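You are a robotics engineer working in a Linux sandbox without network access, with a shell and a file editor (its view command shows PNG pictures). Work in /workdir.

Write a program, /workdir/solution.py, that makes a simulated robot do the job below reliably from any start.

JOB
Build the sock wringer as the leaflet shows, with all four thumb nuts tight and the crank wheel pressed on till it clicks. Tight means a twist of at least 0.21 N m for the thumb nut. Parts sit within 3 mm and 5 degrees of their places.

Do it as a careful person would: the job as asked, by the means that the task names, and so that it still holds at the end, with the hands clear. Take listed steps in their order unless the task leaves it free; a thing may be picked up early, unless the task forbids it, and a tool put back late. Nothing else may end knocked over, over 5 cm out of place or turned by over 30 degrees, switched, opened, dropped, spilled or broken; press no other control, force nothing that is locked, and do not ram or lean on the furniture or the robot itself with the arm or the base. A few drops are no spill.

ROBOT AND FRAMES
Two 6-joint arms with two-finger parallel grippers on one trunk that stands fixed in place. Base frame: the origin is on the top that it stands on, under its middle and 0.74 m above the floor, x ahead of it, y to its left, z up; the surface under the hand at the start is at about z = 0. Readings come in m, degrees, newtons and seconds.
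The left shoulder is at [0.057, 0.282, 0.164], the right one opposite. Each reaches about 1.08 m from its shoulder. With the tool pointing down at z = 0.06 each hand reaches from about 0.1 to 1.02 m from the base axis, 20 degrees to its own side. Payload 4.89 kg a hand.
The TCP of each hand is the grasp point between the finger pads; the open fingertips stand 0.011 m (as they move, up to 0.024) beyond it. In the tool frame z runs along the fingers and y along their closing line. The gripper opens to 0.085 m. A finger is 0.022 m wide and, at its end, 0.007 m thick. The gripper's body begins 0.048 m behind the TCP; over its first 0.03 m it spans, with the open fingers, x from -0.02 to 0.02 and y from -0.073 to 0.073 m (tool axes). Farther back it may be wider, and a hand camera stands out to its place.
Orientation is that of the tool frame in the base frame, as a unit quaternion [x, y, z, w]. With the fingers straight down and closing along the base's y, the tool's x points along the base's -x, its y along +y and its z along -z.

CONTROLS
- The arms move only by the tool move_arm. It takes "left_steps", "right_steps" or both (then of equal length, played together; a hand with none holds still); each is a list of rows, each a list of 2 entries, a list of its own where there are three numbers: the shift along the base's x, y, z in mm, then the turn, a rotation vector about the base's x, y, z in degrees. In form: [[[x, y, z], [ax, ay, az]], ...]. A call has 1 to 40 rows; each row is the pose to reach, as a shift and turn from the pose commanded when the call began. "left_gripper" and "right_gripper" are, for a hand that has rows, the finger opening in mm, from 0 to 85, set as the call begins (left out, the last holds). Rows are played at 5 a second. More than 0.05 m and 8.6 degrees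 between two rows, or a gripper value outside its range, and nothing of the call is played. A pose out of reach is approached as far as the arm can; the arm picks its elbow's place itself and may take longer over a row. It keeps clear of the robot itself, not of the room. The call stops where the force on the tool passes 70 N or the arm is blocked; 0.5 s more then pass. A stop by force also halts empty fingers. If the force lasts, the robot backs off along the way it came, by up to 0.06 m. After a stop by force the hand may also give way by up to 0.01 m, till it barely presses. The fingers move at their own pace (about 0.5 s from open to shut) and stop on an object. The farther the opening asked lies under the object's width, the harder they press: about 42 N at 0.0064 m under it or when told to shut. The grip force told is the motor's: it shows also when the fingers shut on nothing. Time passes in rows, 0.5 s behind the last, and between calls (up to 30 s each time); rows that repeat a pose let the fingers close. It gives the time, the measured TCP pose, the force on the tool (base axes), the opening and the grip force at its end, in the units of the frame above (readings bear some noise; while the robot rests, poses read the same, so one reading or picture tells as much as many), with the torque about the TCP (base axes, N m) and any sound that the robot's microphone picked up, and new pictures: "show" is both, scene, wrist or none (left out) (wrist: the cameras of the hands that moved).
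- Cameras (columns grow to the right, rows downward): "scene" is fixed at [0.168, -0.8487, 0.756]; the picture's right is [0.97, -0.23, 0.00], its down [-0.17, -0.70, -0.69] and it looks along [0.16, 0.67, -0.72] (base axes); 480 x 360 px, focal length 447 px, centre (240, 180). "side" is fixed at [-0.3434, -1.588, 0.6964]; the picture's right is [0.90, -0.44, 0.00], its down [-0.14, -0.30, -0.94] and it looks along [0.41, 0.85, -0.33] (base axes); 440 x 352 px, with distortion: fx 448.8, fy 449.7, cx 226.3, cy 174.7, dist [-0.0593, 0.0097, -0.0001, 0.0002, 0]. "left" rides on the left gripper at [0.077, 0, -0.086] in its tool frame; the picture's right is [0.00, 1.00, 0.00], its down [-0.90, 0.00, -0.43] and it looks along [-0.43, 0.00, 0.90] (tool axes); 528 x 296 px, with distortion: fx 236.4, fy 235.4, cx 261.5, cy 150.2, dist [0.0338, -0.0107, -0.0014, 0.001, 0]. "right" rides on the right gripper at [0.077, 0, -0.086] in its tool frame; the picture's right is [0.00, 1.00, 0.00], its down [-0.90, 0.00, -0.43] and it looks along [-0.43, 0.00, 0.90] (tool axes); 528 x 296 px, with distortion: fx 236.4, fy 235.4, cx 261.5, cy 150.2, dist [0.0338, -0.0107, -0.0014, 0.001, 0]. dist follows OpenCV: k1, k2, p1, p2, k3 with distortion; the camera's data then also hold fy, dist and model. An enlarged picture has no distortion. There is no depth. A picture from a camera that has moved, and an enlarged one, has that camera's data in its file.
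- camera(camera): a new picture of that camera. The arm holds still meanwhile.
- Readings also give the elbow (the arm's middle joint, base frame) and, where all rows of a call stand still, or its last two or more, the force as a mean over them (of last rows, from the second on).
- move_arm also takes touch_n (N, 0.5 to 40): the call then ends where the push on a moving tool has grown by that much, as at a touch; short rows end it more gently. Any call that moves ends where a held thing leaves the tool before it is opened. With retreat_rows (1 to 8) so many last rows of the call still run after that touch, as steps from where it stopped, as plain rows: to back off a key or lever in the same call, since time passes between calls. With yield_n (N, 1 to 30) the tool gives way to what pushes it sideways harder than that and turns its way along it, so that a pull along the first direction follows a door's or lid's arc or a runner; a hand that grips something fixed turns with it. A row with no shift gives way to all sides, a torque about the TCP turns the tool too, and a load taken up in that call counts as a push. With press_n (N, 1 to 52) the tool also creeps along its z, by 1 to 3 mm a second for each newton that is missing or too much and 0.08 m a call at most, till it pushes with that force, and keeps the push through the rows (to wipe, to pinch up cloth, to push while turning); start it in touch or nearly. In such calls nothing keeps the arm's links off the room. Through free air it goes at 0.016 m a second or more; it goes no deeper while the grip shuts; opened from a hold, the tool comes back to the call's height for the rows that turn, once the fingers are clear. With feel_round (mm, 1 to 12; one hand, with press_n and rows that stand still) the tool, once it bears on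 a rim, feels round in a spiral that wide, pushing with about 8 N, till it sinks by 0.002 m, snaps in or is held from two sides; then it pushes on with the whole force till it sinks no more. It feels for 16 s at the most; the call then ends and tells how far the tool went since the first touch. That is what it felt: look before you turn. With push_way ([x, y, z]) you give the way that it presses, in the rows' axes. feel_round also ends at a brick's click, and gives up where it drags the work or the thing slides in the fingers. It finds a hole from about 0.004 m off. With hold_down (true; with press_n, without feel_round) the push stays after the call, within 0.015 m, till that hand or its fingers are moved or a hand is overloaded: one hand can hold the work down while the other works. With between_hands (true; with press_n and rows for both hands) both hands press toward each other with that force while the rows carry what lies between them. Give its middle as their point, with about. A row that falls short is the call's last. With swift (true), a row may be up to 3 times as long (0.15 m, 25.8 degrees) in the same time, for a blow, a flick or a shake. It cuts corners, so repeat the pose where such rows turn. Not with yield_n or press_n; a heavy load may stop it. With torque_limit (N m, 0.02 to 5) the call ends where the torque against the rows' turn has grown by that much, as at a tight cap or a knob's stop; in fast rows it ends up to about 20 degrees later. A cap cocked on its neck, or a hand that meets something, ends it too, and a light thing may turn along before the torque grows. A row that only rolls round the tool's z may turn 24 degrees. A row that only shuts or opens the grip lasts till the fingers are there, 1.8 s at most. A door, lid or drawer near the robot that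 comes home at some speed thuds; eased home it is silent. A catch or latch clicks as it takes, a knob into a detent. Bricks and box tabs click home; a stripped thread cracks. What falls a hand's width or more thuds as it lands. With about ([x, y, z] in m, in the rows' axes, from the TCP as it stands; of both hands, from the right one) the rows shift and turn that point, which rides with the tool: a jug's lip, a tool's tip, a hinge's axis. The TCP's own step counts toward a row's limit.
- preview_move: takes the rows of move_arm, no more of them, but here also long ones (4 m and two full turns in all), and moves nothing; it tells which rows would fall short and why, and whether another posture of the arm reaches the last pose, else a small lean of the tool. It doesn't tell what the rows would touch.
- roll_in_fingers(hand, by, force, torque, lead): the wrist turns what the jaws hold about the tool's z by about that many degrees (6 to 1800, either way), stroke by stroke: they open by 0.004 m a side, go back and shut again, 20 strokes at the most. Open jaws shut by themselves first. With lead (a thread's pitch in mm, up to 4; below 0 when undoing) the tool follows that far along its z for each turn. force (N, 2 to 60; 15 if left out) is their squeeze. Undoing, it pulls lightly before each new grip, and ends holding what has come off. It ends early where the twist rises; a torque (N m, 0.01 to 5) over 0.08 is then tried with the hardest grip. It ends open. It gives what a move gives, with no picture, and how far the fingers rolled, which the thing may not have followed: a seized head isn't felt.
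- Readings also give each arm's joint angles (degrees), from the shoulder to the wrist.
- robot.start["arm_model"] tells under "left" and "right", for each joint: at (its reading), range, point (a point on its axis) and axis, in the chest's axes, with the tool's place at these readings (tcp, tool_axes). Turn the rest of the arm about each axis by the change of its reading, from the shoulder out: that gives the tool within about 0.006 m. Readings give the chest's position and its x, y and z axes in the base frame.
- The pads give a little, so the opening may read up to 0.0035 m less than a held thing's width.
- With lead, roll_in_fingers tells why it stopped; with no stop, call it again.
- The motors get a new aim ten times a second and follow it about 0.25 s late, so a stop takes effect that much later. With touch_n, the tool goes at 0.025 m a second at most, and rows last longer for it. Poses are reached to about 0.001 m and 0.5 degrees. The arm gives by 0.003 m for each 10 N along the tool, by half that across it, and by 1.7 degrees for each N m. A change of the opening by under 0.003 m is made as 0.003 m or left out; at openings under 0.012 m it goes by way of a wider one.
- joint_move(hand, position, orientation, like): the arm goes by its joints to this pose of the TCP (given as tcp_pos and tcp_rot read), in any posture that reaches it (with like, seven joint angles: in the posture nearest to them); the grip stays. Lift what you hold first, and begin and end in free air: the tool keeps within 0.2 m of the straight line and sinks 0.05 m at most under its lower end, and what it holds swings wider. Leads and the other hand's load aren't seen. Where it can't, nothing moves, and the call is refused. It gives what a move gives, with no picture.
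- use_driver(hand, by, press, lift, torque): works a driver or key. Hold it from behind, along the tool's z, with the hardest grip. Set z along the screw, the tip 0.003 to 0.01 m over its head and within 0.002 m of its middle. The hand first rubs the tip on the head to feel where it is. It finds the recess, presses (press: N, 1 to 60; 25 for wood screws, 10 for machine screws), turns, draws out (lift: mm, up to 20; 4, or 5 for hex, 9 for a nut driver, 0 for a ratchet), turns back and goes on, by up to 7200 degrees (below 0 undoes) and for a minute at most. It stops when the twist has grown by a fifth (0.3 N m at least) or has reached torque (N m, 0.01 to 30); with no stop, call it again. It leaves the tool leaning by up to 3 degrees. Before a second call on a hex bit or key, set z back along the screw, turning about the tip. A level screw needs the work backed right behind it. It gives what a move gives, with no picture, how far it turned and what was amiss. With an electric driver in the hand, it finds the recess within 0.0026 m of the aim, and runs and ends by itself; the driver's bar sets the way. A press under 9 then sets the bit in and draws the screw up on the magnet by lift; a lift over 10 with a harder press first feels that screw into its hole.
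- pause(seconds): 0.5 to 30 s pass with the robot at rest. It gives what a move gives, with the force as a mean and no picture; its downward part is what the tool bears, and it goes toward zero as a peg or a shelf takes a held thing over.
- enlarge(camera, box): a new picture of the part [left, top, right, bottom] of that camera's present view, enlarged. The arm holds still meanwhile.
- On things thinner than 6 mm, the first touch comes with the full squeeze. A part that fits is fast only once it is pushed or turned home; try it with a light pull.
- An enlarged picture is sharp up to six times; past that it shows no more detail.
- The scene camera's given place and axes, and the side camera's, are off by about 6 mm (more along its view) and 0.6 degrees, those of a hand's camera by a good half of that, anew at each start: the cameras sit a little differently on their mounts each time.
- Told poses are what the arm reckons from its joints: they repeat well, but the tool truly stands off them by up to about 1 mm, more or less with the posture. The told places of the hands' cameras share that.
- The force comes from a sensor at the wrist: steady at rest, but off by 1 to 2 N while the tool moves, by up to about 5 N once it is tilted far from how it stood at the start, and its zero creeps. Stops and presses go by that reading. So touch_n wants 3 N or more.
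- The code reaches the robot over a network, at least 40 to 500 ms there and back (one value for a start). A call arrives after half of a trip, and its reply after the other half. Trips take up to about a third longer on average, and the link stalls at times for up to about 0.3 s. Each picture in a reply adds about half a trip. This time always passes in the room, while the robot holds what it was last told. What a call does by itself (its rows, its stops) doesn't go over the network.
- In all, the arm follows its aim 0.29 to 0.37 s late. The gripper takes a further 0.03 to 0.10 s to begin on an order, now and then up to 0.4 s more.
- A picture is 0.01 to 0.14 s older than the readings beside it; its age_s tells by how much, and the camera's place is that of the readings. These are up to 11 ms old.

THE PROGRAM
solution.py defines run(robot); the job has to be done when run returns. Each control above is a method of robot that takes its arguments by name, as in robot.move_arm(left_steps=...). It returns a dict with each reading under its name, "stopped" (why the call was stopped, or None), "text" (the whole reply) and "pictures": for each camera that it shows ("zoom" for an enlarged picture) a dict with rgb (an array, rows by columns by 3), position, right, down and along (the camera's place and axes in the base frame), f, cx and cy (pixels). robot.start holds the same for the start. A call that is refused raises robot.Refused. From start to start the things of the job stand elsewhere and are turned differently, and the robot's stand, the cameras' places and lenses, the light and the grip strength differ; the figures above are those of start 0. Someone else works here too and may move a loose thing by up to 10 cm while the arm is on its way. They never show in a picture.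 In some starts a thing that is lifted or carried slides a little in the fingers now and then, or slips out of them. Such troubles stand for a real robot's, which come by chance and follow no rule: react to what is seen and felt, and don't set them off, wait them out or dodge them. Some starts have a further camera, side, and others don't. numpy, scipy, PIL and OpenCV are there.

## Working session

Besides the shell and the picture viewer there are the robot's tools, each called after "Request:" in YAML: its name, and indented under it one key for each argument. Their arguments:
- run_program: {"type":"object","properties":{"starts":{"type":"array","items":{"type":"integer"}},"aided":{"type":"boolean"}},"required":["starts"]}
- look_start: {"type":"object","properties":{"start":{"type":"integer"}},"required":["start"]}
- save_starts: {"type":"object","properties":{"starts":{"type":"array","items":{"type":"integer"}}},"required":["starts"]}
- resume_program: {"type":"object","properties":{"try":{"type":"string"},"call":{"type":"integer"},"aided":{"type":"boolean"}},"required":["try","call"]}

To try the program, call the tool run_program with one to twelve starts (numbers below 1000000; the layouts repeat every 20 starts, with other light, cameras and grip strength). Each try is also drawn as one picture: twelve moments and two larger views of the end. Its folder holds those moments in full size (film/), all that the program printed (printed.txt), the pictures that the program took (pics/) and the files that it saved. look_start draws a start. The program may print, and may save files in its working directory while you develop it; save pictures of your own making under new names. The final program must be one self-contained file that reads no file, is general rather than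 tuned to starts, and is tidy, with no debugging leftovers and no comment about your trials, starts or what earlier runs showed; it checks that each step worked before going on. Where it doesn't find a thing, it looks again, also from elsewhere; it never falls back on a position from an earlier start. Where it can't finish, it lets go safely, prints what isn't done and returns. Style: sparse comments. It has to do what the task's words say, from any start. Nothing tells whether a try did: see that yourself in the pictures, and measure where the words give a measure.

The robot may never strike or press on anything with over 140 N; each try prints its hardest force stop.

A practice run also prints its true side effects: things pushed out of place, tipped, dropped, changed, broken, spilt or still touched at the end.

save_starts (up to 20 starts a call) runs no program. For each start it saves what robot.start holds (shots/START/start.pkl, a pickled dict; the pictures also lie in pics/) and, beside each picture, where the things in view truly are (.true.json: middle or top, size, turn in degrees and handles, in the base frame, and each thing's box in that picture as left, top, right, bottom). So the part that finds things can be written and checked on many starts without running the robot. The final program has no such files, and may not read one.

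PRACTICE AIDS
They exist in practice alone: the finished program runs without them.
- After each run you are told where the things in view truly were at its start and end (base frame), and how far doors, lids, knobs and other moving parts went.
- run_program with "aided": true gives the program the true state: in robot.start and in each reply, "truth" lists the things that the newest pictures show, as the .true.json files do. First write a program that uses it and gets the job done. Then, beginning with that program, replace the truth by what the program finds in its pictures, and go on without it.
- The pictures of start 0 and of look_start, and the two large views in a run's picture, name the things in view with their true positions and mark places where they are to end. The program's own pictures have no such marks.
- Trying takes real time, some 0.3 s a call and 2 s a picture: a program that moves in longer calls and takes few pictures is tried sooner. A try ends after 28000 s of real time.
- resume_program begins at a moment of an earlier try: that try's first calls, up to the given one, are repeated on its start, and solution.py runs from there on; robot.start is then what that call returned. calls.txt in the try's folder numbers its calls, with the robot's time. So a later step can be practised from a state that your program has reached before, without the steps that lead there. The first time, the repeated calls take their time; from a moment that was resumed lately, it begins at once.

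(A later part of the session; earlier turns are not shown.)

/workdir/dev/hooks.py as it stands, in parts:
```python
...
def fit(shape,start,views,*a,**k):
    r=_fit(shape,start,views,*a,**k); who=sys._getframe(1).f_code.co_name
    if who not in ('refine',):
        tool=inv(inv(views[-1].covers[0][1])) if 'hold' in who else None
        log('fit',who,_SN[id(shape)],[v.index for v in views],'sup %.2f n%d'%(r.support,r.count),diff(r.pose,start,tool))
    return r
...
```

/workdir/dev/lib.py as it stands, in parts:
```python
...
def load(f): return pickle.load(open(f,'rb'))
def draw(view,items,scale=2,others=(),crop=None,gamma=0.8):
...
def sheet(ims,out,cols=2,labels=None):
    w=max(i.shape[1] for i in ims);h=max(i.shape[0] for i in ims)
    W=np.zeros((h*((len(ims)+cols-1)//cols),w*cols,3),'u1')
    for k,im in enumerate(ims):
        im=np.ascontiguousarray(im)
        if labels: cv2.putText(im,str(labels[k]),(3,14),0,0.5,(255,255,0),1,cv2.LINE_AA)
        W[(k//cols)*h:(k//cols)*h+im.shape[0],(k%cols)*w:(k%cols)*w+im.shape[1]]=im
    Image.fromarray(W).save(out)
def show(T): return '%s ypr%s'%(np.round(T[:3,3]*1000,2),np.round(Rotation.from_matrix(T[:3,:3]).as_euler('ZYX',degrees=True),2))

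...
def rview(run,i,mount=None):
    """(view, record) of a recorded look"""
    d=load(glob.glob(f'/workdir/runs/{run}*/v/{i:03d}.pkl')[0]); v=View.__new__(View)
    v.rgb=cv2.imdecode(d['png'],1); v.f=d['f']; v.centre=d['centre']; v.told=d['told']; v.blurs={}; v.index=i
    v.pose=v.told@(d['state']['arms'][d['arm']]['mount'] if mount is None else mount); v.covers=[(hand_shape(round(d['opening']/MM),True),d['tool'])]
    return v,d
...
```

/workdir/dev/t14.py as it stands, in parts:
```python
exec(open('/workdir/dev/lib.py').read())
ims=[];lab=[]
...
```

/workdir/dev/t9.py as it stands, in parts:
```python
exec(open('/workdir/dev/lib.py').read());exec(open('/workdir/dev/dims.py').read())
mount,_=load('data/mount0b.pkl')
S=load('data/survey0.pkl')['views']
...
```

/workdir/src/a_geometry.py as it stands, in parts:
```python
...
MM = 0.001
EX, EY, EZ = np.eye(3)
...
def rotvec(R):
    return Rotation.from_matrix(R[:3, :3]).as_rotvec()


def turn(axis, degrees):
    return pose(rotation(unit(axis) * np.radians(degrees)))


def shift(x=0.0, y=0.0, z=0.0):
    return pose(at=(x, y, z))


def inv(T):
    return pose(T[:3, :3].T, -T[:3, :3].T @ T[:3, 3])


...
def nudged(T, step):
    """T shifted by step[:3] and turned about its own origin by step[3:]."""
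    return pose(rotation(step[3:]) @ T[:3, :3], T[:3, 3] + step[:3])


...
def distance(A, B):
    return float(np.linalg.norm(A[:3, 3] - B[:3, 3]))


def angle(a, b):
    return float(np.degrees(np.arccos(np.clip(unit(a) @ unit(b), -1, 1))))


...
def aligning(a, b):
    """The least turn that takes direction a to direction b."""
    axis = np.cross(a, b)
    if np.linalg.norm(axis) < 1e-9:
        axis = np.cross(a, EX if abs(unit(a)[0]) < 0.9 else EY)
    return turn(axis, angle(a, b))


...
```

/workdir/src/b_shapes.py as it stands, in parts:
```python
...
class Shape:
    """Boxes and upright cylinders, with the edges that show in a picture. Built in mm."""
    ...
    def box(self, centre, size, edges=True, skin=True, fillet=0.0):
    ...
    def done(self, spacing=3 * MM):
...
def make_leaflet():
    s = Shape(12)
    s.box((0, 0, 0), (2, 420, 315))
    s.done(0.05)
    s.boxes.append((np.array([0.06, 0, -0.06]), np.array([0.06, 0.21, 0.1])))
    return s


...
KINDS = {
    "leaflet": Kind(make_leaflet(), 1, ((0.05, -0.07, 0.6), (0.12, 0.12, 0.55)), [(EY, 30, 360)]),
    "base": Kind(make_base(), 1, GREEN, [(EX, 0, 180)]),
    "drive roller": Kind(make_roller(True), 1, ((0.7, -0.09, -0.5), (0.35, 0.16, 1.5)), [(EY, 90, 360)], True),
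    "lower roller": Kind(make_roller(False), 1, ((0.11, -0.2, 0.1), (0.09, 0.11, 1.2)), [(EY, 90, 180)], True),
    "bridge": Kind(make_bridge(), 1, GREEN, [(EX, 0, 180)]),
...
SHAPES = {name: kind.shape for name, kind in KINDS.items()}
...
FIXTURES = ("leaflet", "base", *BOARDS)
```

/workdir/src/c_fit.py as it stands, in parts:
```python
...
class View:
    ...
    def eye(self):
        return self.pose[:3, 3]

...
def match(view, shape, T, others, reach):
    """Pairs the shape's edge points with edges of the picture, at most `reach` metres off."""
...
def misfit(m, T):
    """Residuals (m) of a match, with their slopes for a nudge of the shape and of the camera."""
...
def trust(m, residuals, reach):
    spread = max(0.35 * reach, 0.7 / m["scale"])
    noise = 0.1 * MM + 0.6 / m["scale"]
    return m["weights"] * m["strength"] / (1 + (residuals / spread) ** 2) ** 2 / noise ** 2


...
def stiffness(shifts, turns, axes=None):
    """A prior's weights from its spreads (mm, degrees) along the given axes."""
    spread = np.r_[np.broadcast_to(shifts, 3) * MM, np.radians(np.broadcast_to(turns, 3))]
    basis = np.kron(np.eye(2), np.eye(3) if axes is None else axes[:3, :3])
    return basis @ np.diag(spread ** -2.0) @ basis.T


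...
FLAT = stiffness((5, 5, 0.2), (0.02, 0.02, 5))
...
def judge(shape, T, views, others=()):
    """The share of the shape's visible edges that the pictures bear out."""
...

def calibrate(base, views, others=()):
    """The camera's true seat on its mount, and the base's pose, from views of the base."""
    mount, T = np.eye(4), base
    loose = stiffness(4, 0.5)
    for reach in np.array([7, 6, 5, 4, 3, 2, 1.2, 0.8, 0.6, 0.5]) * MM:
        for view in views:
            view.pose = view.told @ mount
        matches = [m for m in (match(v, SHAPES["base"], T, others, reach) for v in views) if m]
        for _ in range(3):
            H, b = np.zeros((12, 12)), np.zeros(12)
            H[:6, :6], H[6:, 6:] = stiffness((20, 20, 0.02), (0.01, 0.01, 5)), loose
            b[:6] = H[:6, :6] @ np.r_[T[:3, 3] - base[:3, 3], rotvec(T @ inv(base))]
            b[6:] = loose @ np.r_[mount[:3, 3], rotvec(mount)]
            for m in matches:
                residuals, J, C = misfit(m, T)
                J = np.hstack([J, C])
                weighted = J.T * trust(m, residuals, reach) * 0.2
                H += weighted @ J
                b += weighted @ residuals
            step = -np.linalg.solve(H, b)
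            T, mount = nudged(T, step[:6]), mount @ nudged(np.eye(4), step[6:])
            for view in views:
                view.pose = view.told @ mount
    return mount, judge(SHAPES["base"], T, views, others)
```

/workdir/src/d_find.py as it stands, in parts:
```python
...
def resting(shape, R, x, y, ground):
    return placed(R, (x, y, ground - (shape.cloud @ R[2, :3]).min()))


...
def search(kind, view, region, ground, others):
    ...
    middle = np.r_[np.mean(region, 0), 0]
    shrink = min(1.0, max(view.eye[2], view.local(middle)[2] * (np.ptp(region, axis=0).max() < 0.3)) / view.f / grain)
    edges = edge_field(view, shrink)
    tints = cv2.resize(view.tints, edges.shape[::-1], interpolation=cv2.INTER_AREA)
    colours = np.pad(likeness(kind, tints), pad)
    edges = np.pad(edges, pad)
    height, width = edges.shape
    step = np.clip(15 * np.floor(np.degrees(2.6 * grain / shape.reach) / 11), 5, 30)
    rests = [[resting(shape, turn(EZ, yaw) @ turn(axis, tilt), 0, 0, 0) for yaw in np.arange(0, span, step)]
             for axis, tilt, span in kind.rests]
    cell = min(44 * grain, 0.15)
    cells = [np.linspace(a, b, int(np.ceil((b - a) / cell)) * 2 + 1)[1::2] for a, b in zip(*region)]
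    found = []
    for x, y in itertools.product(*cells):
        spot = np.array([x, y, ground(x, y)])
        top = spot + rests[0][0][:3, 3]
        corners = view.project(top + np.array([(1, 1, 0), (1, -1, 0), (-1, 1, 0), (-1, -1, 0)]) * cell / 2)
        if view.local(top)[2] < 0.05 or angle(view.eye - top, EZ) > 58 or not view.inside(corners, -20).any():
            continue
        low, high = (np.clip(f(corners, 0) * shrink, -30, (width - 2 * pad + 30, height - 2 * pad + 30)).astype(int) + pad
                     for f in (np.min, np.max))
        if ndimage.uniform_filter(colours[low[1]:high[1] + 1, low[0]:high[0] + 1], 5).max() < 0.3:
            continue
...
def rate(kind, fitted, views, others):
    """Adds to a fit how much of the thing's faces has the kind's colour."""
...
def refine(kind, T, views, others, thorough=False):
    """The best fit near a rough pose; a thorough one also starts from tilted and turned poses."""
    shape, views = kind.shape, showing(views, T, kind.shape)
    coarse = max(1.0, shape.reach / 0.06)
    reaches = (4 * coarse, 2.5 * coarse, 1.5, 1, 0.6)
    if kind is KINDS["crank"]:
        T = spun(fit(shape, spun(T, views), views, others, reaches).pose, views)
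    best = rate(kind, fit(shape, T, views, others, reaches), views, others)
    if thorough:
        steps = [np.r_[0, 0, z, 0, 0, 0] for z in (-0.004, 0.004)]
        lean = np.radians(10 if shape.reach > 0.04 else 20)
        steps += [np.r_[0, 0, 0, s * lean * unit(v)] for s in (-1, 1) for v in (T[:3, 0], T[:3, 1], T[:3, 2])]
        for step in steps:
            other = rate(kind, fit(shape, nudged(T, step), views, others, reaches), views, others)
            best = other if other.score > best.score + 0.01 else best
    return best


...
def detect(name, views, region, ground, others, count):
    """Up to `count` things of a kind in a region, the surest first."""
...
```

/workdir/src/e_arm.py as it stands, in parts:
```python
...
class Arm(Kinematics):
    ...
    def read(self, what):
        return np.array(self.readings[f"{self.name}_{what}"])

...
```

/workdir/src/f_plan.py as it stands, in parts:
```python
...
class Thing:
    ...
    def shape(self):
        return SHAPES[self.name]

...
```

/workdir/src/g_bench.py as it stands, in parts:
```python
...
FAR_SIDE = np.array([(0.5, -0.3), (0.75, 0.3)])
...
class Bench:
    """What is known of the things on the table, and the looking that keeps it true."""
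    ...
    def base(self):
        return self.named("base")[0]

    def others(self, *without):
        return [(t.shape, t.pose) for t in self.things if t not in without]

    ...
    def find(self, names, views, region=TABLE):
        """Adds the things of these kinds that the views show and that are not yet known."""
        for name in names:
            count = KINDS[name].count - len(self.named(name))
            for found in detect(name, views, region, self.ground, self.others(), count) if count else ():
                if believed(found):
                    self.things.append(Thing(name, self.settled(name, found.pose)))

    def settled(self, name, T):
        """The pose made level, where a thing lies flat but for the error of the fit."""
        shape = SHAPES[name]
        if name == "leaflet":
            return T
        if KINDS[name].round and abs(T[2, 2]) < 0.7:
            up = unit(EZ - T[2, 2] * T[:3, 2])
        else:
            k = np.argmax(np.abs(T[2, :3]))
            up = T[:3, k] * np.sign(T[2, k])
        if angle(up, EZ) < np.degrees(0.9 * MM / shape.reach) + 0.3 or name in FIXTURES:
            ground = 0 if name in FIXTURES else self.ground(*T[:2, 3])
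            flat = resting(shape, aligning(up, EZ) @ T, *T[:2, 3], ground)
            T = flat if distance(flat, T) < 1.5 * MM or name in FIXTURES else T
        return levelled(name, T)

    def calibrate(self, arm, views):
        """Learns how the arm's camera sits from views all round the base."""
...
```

View /workdir/pics/a.png

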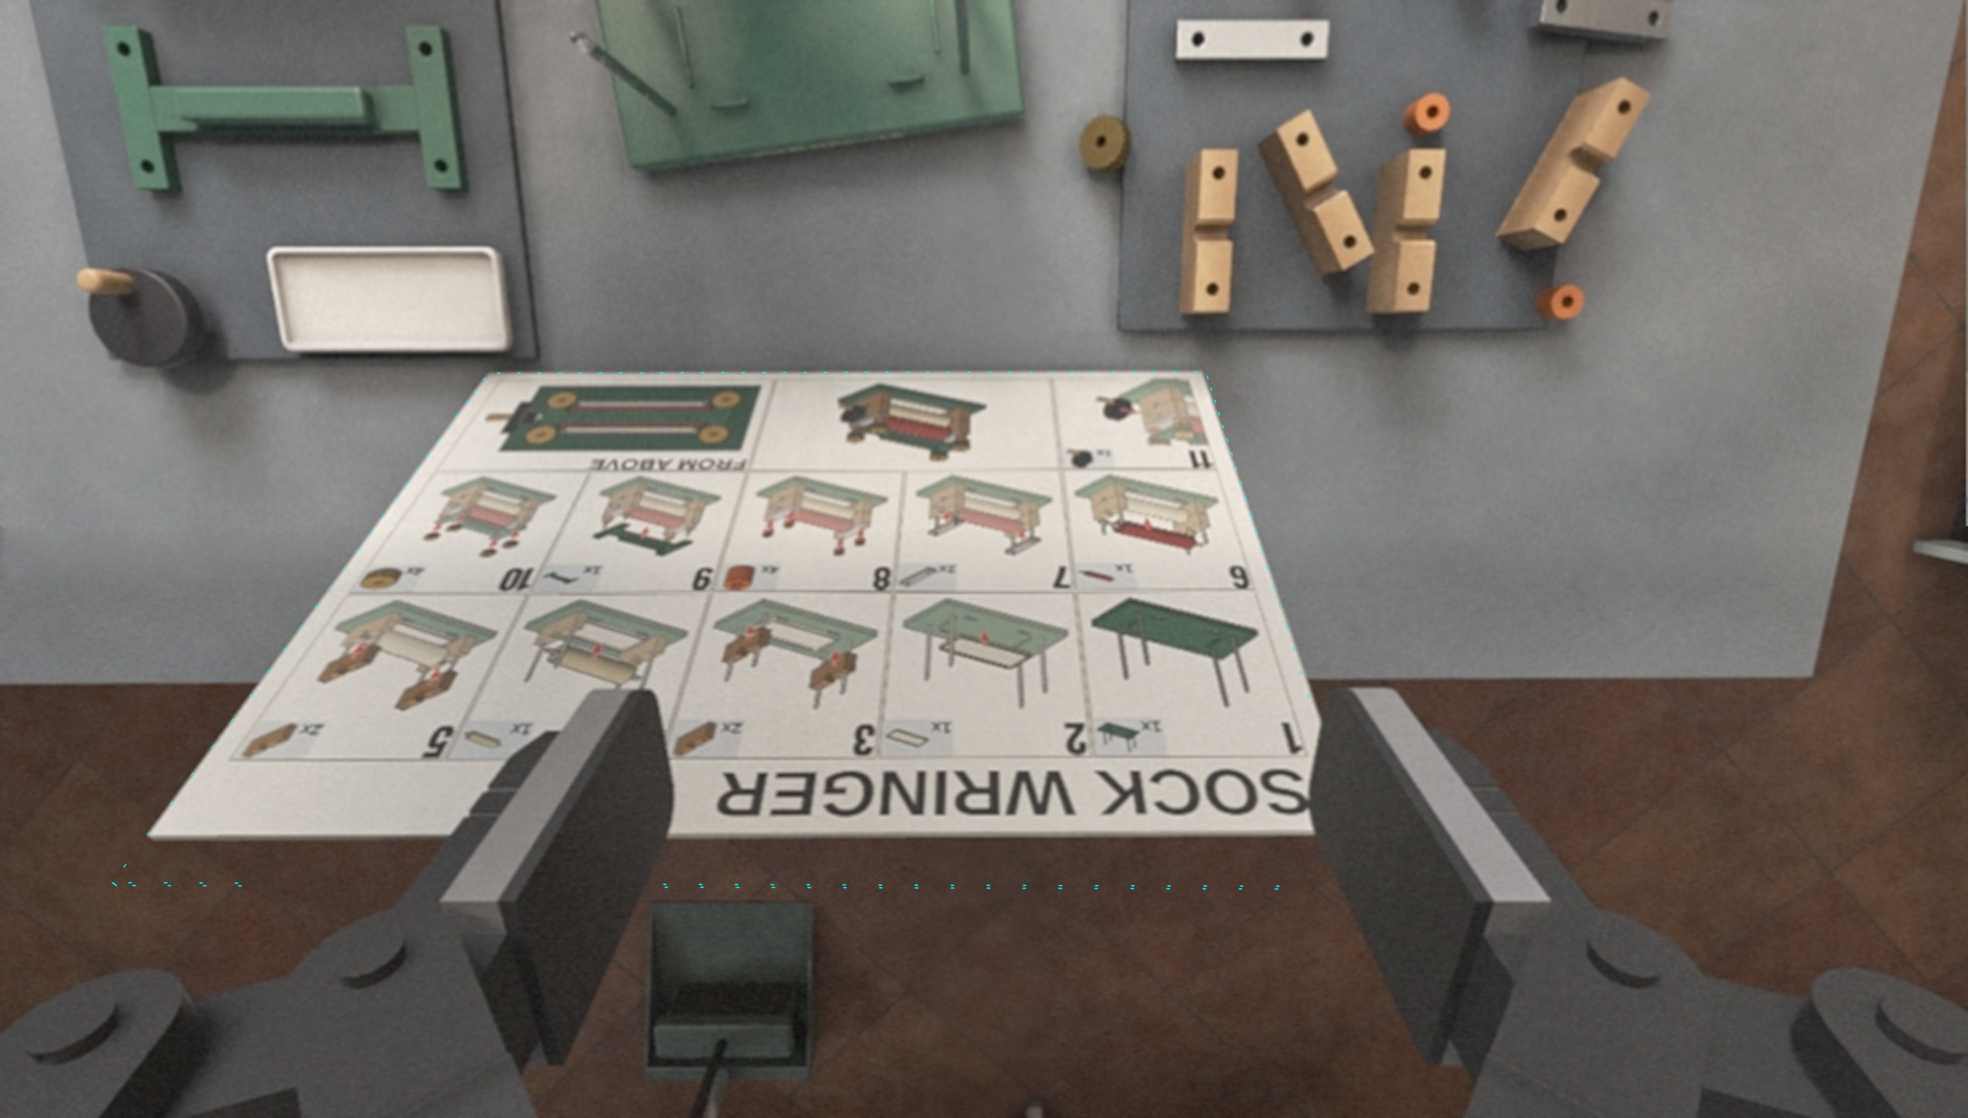

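```bash
cd /workdir; python3 - <<'E'
import re
p='src/b_shapes.py'; s=open(p).read()
s=s.replace("s.box((0, 0, 0), (2, 420, 315))","s.box((0, 0, 0), (2, 420, 297))")
s=s.replace("[(EY, 30, 360)]),\n    \"base\"","[(EY, 30, 20)]),\n    \"base\"")
open(p,'w').write(s)
p='src/d_find.py'; s=open(p).read()
s=s.replace('''    rests = [[resting(shape, turn(EZ, yaw) @ turn(axis, tilt), 0, 0, 0) for yaw in np.arange(0, span, step)]
''','''    rests = [[resting(shape, turn(EZ, yaw) @ turn(axis, tilt), 0, 0, 0) for yaw in np.arange(0, span, step) - span // 2]
''')
s=s.replace('''    if kind is KINDS["crank"]:
        T = spun''','''    if any(kind is KINDS[name] for name in FIXTURES):
        return rate(kind, fit(shape, T, views, others, (7 * coarse, *reaches), FLAT), views, others)
    if kind is KINDS["crank"]:
        T = spun''')
open(p,'w').write(s)
p='src/g_bench.py'; s=open(p).read()
s=s.replace('''        if name == "leaflet":
            return T
''','''        if name in FIXTURES:
            return T
''')
s=s.replace('''        if angle(up, EZ) < np.degrees(0.9 * MM / shape.reach) + 0.3 or name in FIXTURES:
            ground = 0 if name in FIXTURES else self.ground(*T[:2, 3])
            flat = resting(shape, aligning(up, EZ) @ T, *T[:2, 3], ground)
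            T = flat if distance(flat, T) < 1.5 * MM or name in FIXTURES else T
''','''        if angle(up, EZ) < np.degrees(0.9 * MM / shape.reach) + 0.3:
            flat = resting(shape, aligning(up, EZ) @ T, *T[:2, 3], self.ground(*T[:2, 3]))
            T = flat if distance(flat, T) < 1.5 * MM else T
''')
open(p,'w').write(s)
p='src/d_find.py'; s=open(p).read()
s=s.replace('''        spot = np.array([x, y, ground(x, y)])''','''        spot = np.array([x, y, ground(x, y)])''')
open(p,'w').write(s)
p='src/g_bench.py'; s=open(p).read()
s=s.replace('''            for found in detect(name, views, region, self.ground, self.others(), count) if count else ():''','''            ground = (lambda x, y: 0.0) if name in FIXTURES else self.ground
            for found in detect(name, views, region, ground, self.others(), count) if count else ():''')
open(p,'w').write(s)
E
cat > dev/t15.py <<'E'
exec(open('/workdir/dev/lib.py').read())
V={i:rview('013',i,np.eye(4))[0] for i in range(1,14)}
B=Bench.__new__(Bench); B.things=[]
B.find(['leaflet'],[V[1]],FAR_SIDE); B.find(['base'],[V[i] for i in (2,3,4,5)])
for t in B.things: print(t.name,show(t.pose))
for ids in ([6,7,8,9,4,5],[10,11,12,13,2,3]):
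    m,f=calibrate(B.base.pose,[V[i] for i in ids],B.others(B.base)); print(show(m),show(f.pose),[round(judge(SHAPES['base'],f.pose,[V[i]]).support,2) for i in ids])
V[1].pose=V[1].told@m
L=B.things[0]; f1=fit(L.shape,L.pose,[V[i] for i in (1,2,3,4)],reaches=(10,6,4,2,1),prior=stiffness(10,5)); print(f1.support,show(f1.pose))
sheet([draw(V[i],[(SHAPES['base'],f.pose)],1) for i in (10,11,12,13)]+[draw(V[1],[(L.shape,L.pose)],1)],'pics/a.png',3)
E
python3 dev/t15.py
```

```text
leaflet [ 595.13 -137.7   129.12] ypr[-0.07 30.   -0.  ]
base [ 335.77 -140.74    0.12] ypr[-82.89  -0.     0.  ]
[-0.92  1.51  0.15] ypr[-0.09  0.01 -0.2 ] [ 339.73 -140.99    0.12] ypr[-82.51  -0.     0.  ] [np.float64(0.37), np.float64(0.46), np.float64(0.42), np.float64(0.58), np.float64(0.52), np.float64(0.51)]
[-0.4   0.07 -0.47] ypr[ 0.15 -0.11 -0.55] [ 339.96 -140.79    0.12] ypr[-82.79  -0.     0.  ] [np.float64(0.38), np.float64(0.49), np.float64(0.53), np.float64(0.42), np.float64(0.66), np.float64(0.51)]
0.6394491342413468 [ 595.79 -135.99  132.9 ] ypr[-0.01 30.95  0.06]
```

View /workdir/pics/a.png

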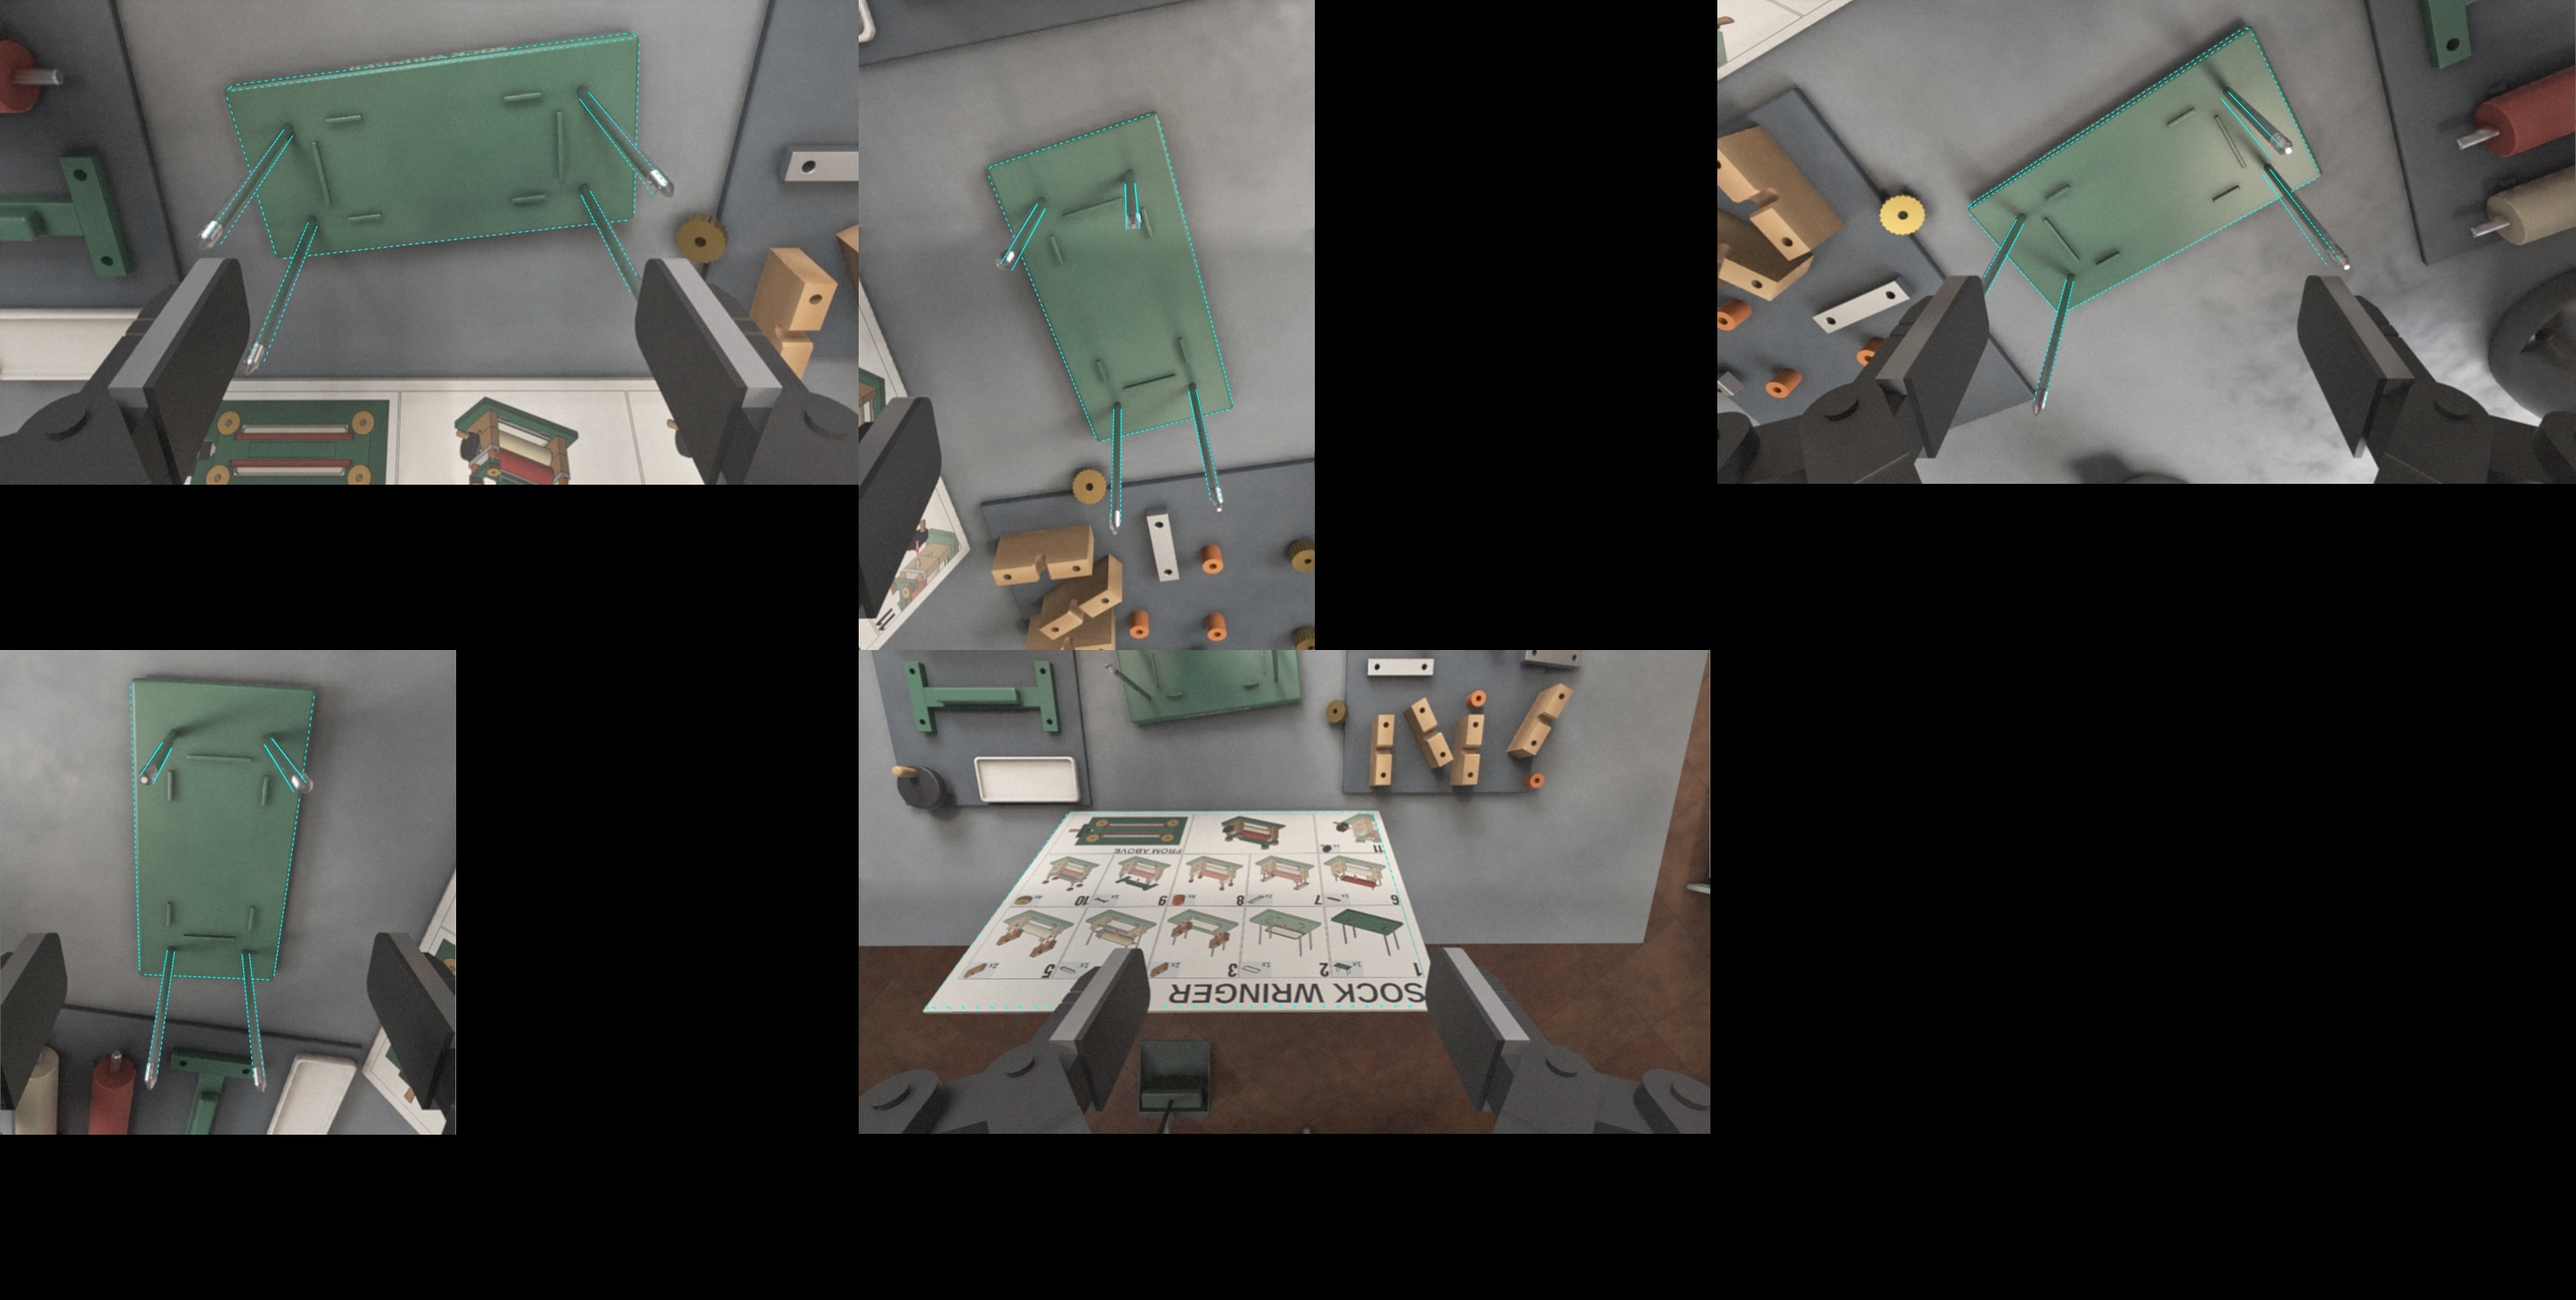

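```bash
cd /workdir; cat > dev/t16.py <<'E'
exec(open('/workdir/dev/lib.py').read())
M=load('data/mount0b.pkl'); print(M if not isinstance(M,dict) else {k:show(v) for k,v in M.items()})
V={i:rview('013',i,np.eye(4))[0] for i in range(1,14)}
def cal(base,views,mount,shape,reaches,loose=stiffness(4,0.5)):
    T=base
    for reach in np.array(reaches) * MM:
        for view in views: view.pose = view.told @ mount
        matches = [m for m in (match(v, shape, T, (), reach) for v in views) if m]
        for _ in range(3):
            H, b = np.zeros((12, 12)), np.zeros(12)
            H[:6, :6], H[6:, 6:] = stiffness((20, 20, 0.02), (0.01, 0.01, 5)), loose
            b[:6] = H[:6, :6] @ np.r_[T[:3, 3] - base[:3, 3], rotvec(T @ inv(base))]
            b[6:] = loose @ np.r_[mount[:3, 3], rotvec(mount)]
            for m in matches:
                residuals, J, C = misfit(m, T)
                J = np.hstack([J, C])
                weighted = J.T * trust(m, residuals, reach) * 0.2
                H += weighted @ J; b += weighted @ residuals
            step = -np.linalg.solve(H, b)
            T, mount = nudged(T, step[:6]), mount @ nudged(np.eye(4), step[6:])
            for view in views: view.pose = view.told @ mount
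    return mount,T,np.sqrt(np.diag(np.linalg.inv(H)))[6:]*np.r_[1e3,1e3,1e3,57,57,57]
deck=Shape(4); deck.box((0, 0, 8.7), (221.2, 110.4, 12), fillet=3.2); deck.done()
base=shift(.33577,-.14074,0)@turn(EZ,-82.9)
def rep(m,T,sd,vs): print('   ',np.round(m[:3,3]*1000,2),np.round(np.degrees(rotvec(m)),2),show(T),np.round(sd,2),[round(float(judge(SHAPES['base'],T,[v]).support),2) for v in vs])
for ids in ([6,7,8,9,4,5],[10,11,12,13,2,3]):
    vs=[V[i] for i in ids]; print(ids)
    m,T,sd=cal(base,vs,np.eye(4),deck,[7,6,5,4,3,2,1.2,.8,.6,.5]); rep(m,T,sd,vs)
    m,T,sd=cal(T,vs,m,SHAPES['base'],[3,2,2,1.2,.8,.6,.5]); rep(m,T,sd,vs)
    for dx,dy in ((3,0),(-3,0),(0,3),(0,-3)):
        m2=m@shift(dx*MM,dy*MM)@turn(EY,-dx*.18)@turn(EX,dy*.18)
        m2,T2,sd=cal(T,vs,m2,SHAPES['base'],[2,2,1.2,.8,.6,.5]); rep(m2,T2,sd,vs)
E
python3 dev/t16.py
```

```text
(array([[ 1.    , -0.0013,  0.0011, -0.0016],
       [ 0.0014,  1.    , -0.0028,  0.0047],
       [-0.0011,  0.0028,  1.    ,  0.0019],
       [ 0.    ,  0.    ,  0.    ,  1.    ]]), array([[ 0.1247,  0.9922, -0.    ,  0.34  ],
       [-0.9922,  0.1247,  0.0001, -0.1418],
       [ 0.0001, -0.    ,  1.    ,  0.    ],
       [ 0.    ,  0.    ,  0.    ,  1.    ]]))
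[6, 7, 8, 9, 4, 5]
    [-2.01 -3.57 -2.26] [-0.83  0.07 -0.03] [ 339.13 -141.27   -0.  ] ypr[-82.52  -0.    -0.  ] [0.48 0.54 0.28 0.09 0.07 0.04] [0.42, 0.47, 0.31, 0.46, 0.47, 0.36]
    [-2.43 -3.08 -2.38] [-0.76  0.14 -0.06] [ 339.23 -141.23   -0.  ] ypr[-82.4  -0.   -0. ] [0.32 0.42 0.25 0.07 0.05 0.03] [0.42, 0.48, 0.3, 0.48, 0.49, 0.36]
    [-2.13 -3.17 -2.46] [-0.78  0.08 -0.03] [ 339.2  -141.28   -0.  ] ypr[-82.48  -0.    -0.  ] [0.32 0.42 0.26 0.07 0.05 0.03] [0.43, 0.47, 0.29, 0.47, 0.44, 0.36]
    [-5.41 -2.84 -1.75] [-0.67  0.72  0.05] [ 339.12 -141.35   -0.  ] ypr[-82.46  -0.    -0.  ] [0.25 0.37 0.28 0.06 0.04 0.03] [0.39, 0.48, 0.33, 0.47, 0.71, 0.53]
    [-1.74 -2.17 -2.57] [-0.64  0.04 -0.01] [ 339.37 -141.26   -0.  ] ypr[-82.31  -0.    -0.  ] [0.32 0.47 0.28 0.08 0.05 0.03] [0.41, 0.52, 0.25, 0.48, 0.41, 0.33]
    [-2.46 -3.26 -2.42] [-0.79  0.15 -0.19] [ 339.18 -141.29   -0.  ] ypr[-82.31  -0.    -0.  ] [0.33 0.43 0.26 0.07 0.05 0.03] [0.43, 0.48, 0.29, 0.47, 0.54, 0.33]
[10, 11, 12, 13, 2, 3]
    [-2.64 -5.03 -1.23] [-1.13  0.13  0.14] [ 339.3  -141.45    0.  ] ypr[-82.85  -0.    -0.  ] [0.38 0.36 0.27 0.05 0.06 0.03] [0.39, 0.42, 0.36, 0.45, 0.5, 0.55]
    [-1.94 -4.99 -1.28] [-1.11  0.06  0.12] [ 339.2  -141.49    0.  ] ypr[-82.85  -0.    -0.  ] [0.28 0.31 0.26 0.05 0.05 0.03] [0.4, 0.44, 0.38, 0.38, 0.51, 0.57]
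    [-0.68 -4.64 -1.41] [-1.04 -0.1   0.09] [ 339.02 -141.87    0.  ] ypr[-82.87  -0.    -0.  ] [0.28 0.33 0.24 0.05 0.05 0.03] [0.4, 0.48, 0.39, 0.38, 0.53, 0.6]
    [-3.62 -4.98 -0.8 ] [-1.11  0.3   0.19] [ 339.39 -141.61    0.  ] ypr[-82.87  -0.    -0.  ] [0.28 0.31 0.26 0.05 0.05 0.03] [0.39, 0.43, 0.33, 0.47, 0.49, 0.62]
    [ 0.43 -2.24 -3.34] [-0.68 -0.38  0.32] [ 339.21 -142.06    0.  ] ypr[-83.15  -0.    -0.  ] [0.26 0.32 0.24 0.05 0.04 0.03] [0.44, 0.48, 0.34, 0.44, 0.59, 0.42]
    [-0.93 -4.84 -1.33] [-1.08 -0.07  0.15] [ 339.06 -141.76    0.  ] ypr[-82.9  -0.    0. ] [0.28 0.33 0.26 0.05 0.05 0.03] [0.4, 0.47, 0.39, 0.38, 0.54, 0.59]
```

```bash
cd /workdir; cat >> dev/t16.py <<'E'
print('from mount0b')
m,T,sd=cal(M[1],vs,M[0],SHAPES['base'],[.1]); rep(m,T,sd,vs)
m,T,sd=cal(M[1],vs,M[0],SHAPES['base'],[2,1.2,.8,.6,.5]); rep(m,T,sd,vs)
for v in vs: v.pose=v.told@M[0]
a=draw(V[10],[(SHAPES['base'],M[1])],2); b=draw(V[12],[(SHAPES['base'],M[1])],2)
sheet([a[50:900,420:1600],b[30:880,500:1680]],'pics/a.png',1)
E
python3 dev/t16.py | tail -3
```

```text
from mount0b
    [-1.78  3.97  2.12] [0.03 0.08 0.12] [ 340.   -141.72    0.  ] ypr[-82.86  -0.01  -0.  ] [0.18 0.22 0.18 0.04 0.03 0.02] [0.6, 0.55, 0.83, 0.57, 0.7, 0.73]
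    [-1.82  3.97  2.12] [0.02 0.09 0.13] [ 339.99 -141.69    0.  ] ypr[-82.88  -0.01  -0.  ] [0.18 0.22 0.18 0.04 0.03 0.02] [0.6, 0.55, 0.83, 0.57, 0.7, 0.74]
```

View /workdir/pics/a.png

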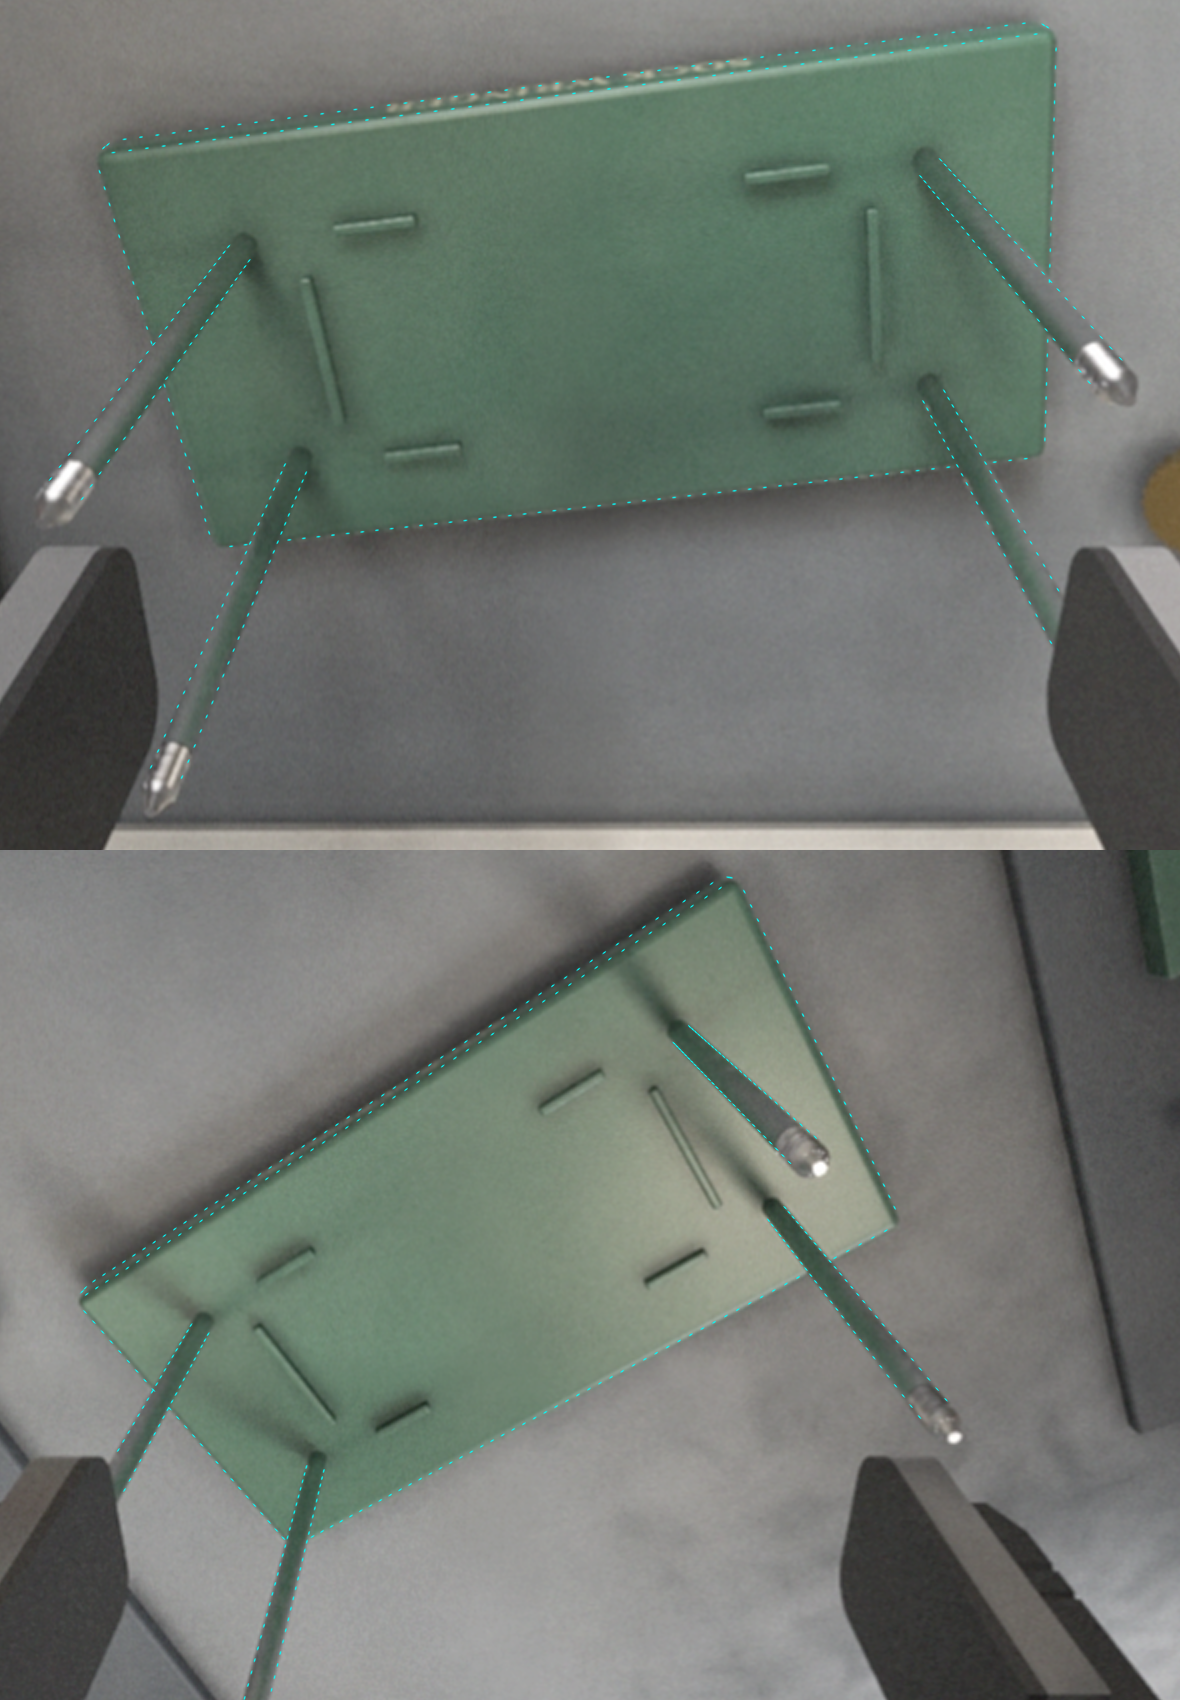

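```bash
cd /workdir; python3 - <<'E'
p='src/c_fit.py'; s=open(p).read()
i=s.index('def calibrate(')
s=s[:i]+'''def adjust(mount, base, views, others, reaches, prior):
    """Draws the camera's seat on its mount and the base's pose together to the edges in the views."""
    T = base
    for reach in np.array(reaches) * MM:
        for view in views:
            view.pose = view.told @ mount
        matches = [m for m in (match(v, SHAPES["base"], T, others, reach) for v in views) if m]
        for _ in range(3):
            H, b = np.zeros((12, 12)), np.zeros(12)
            H[:6, :6], H[6:, 6:] = stiffness((20, 20, 0.02), (0.01, 0.01, 5)), prior
            b[:6] = H[:6, :6] @ np.r_[T[:3, 3] - base[:3, 3], rotvec(T @ inv(base))]
            b[6:] = prior @ np.r_[mount[:3, 3], rotvec(mount)]
            for m in matches:
                residuals, J, C = misfit(m, T)
                J = np.hstack([J, C])
                weighted = J.T * trust(m, residuals, reach) * 0.2
                H += weighted @ J
                b += weighted @ residuals
            step = -np.linalg.solve(H, b)
            T, mount = nudged(T, step[:6]), mount @ nudged(np.eye(4), step[6:])
            for view in views:
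                view.pose = view.told @ mount
    return mount, judge(SHAPES["base"], T, views, others)


def calibrate(base, views, others):
    """The camera's true seat on its mount, and the base's pose, from views of the base."""
    mount, fitted = adjust(np.eye(4), base, views, others, (7, 6, 5, 4, 3), stiffness(4, 0.01))
    starts = [mount @ shift(x * MM, y * MM) @ turn(EY, -0.18 * x) @ turn(EX, 0.18 * y)
              for x, y in itertools.product((0, -2.5, 2.5), repeat=2)]
    results = [adjust(start, fitted.pose, views, others, (2.5, 2, 1.2, 0.8, 0.6), stiffness(4, 0.3)) for start in starts]
    mount, fitted = max(results, key=lambda result: result[1].support)
    return adjust(mount, fitted.pose, views, others, (1, 0.7, 0.5), stiffness(4, 0.3))
'''
open(p,'w').write(s)
E
cat > dev/t15.py <<'E'
exec(open('/workdir/dev/lib.py').read())
V={i:rview('013',i,np.eye(4))[0] for i in range(1,14)}
_a=adjust
def adjust(*a):
    m,f=_a(*a); print('   ',np.round(m[:3,3]*1000,2),np.round(np.degrees(rotvec(m)),2),show(f.pose),round(f.support,3)); return m,f
base=shift(.33577,-.14074,0)@turn(EZ,-82.9)
for ids in ([6,7,8,9,4,5],[10,11,12,13,2,3]):
    t=time.time();m,f=calibrate(base,[V[i] for i in ids],[]); print(time.time()-t,[round(float(judge(SHAPES['base'],f.pose,[V[i]]).support),2) for i in ids])
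E
python3 dev/t15.py
```

```text
    [-1.04  3.28  1.79] [ 0.01 -0.    0.01] [ 339.79 -141.4    -0.  ] ypr[-82.62  -0.     0.  ] 0.593
    [-1.82  3.13  2.6 ] [-0.03  0.16  0.14] [ 339.59 -141.45   -0.  ] ypr[-82.76  -0.     0.  ] 0.655
    [-1.93  2.76  2.83] [-0.09  0.18  0.16] [ 339.57 -141.43   -0.  ] ypr[-82.78  -0.     0.  ] 0.659
    [-1.6   3.71  2.21] [0.07 0.12 0.11] [ 339.62 -141.5    -0.  ] ypr[-82.74  -0.     0.  ] 0.639
    [-1.92  2.74  2.85] [-0.09  0.17  0.17] [ 339.56 -141.43   -0.  ] ypr[-82.78  -0.     0.  ] 0.659
    [-1.92  2.74  2.85] [-0.09  0.17  0.17] [ 339.56 -141.43   -0.  ] ypr[-82.78  -0.     0.  ] 0.658
    [-1.93  2.75  2.83] [-0.09  0.18  0.17] [ 339.57 -141.43   -0.  ] ypr[-82.78  -0.     0.  ] 0.659
    [-1.47  3.91  2.08] [0.1  0.09 0.09] [ 339.63 -141.51   -0.  ] ypr[-82.73  -0.     0.  ] 0.632
    [-1.47  3.86  2.11] [0.09 0.09 0.09] [ 339.63 -141.51   -0.  ] ypr[-82.73  -0.     0.  ] 0.632
    [-0.83  5.15  1.04] [ 0.28 -0.05  0.02] [ 339.68 -141.52   -0.  ] ypr[-82.69  -0.     0.  ] 0.583
    [-1.92  2.73  2.87] [-0.09  0.17  0.17] [ 339.56 -141.43   -0.  ] ypr[-82.78  -0.     0.  ] 0.658
1.2113499641418457 [0.59, 0.6, 0.74, 0.64, 0.72, 0.68]
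    [-1.34  3.88  2.09] [-0.   -0.    0.02] [ 340.   -141.71    0.  ] ypr[-82.8   0.   -0. ] 0.643
    [-1.26  3.57  2.5 ] [-0.03 -0.03  0.1 ] [ 340.08 -141.72    0.  ] ypr[-82.89   0.    -0.  ] 0.665
    [-1.26  3.57  2.51] [-0.03 -0.02  0.1 ] [ 340.08 -141.72    0.  ] ypr[-82.88   0.    -0.  ] 0.664
    [-1.82  3.98  2.11] [0.02 0.09 0.13] [ 339.99 -141.69    0.  ] ypr[-82.88   0.    -0.  ] 0.663
    [-1.82  3.97  2.11] [0.02 0.09 0.13] [ 339.99 -141.69    0.  ] ypr[-82.88   0.    -0.  ] 0.663
    [-1.82  3.97  2.11] [0.02 0.09 0.13] [ 339.99 -141.69    0.  ] ypr[-82.88   0.    -0.  ] 0.662
    [-1.83  3.97  2.11] [0.02 0.09 0.13] [ 339.99 -141.69    0.  ] ypr[-82.88   0.    -0.  ] 0.663
    [-1.26  3.57  2.51] [-0.03 -0.03  0.1 ] [ 340.08 -141.72    0.  ] ypr[-82.89   0.    -0.  ] 0.665
    [-1.26  3.57  2.51] [-0.03 -0.03  0.1 ] [ 340.08 -141.72    0.  ] ypr[-82.88   0.    -0.  ] 0.664
    [-1.26  3.57  2.51] [-0.03 -0.02  0.1 ] [ 340.08 -141.72    0.  ] ypr[-82.88   0.    -0.  ] 0.664
    [-1.26  3.58  2.51] [-0.03 -0.02  0.1 ] [ 340.08 -141.72    0.  ] ypr[-82.89   0.    -0.  ] 0.664
1.2371337413787842 [0.59, 0.56, 0.82, 0.6, 0.74, 0.68]
```

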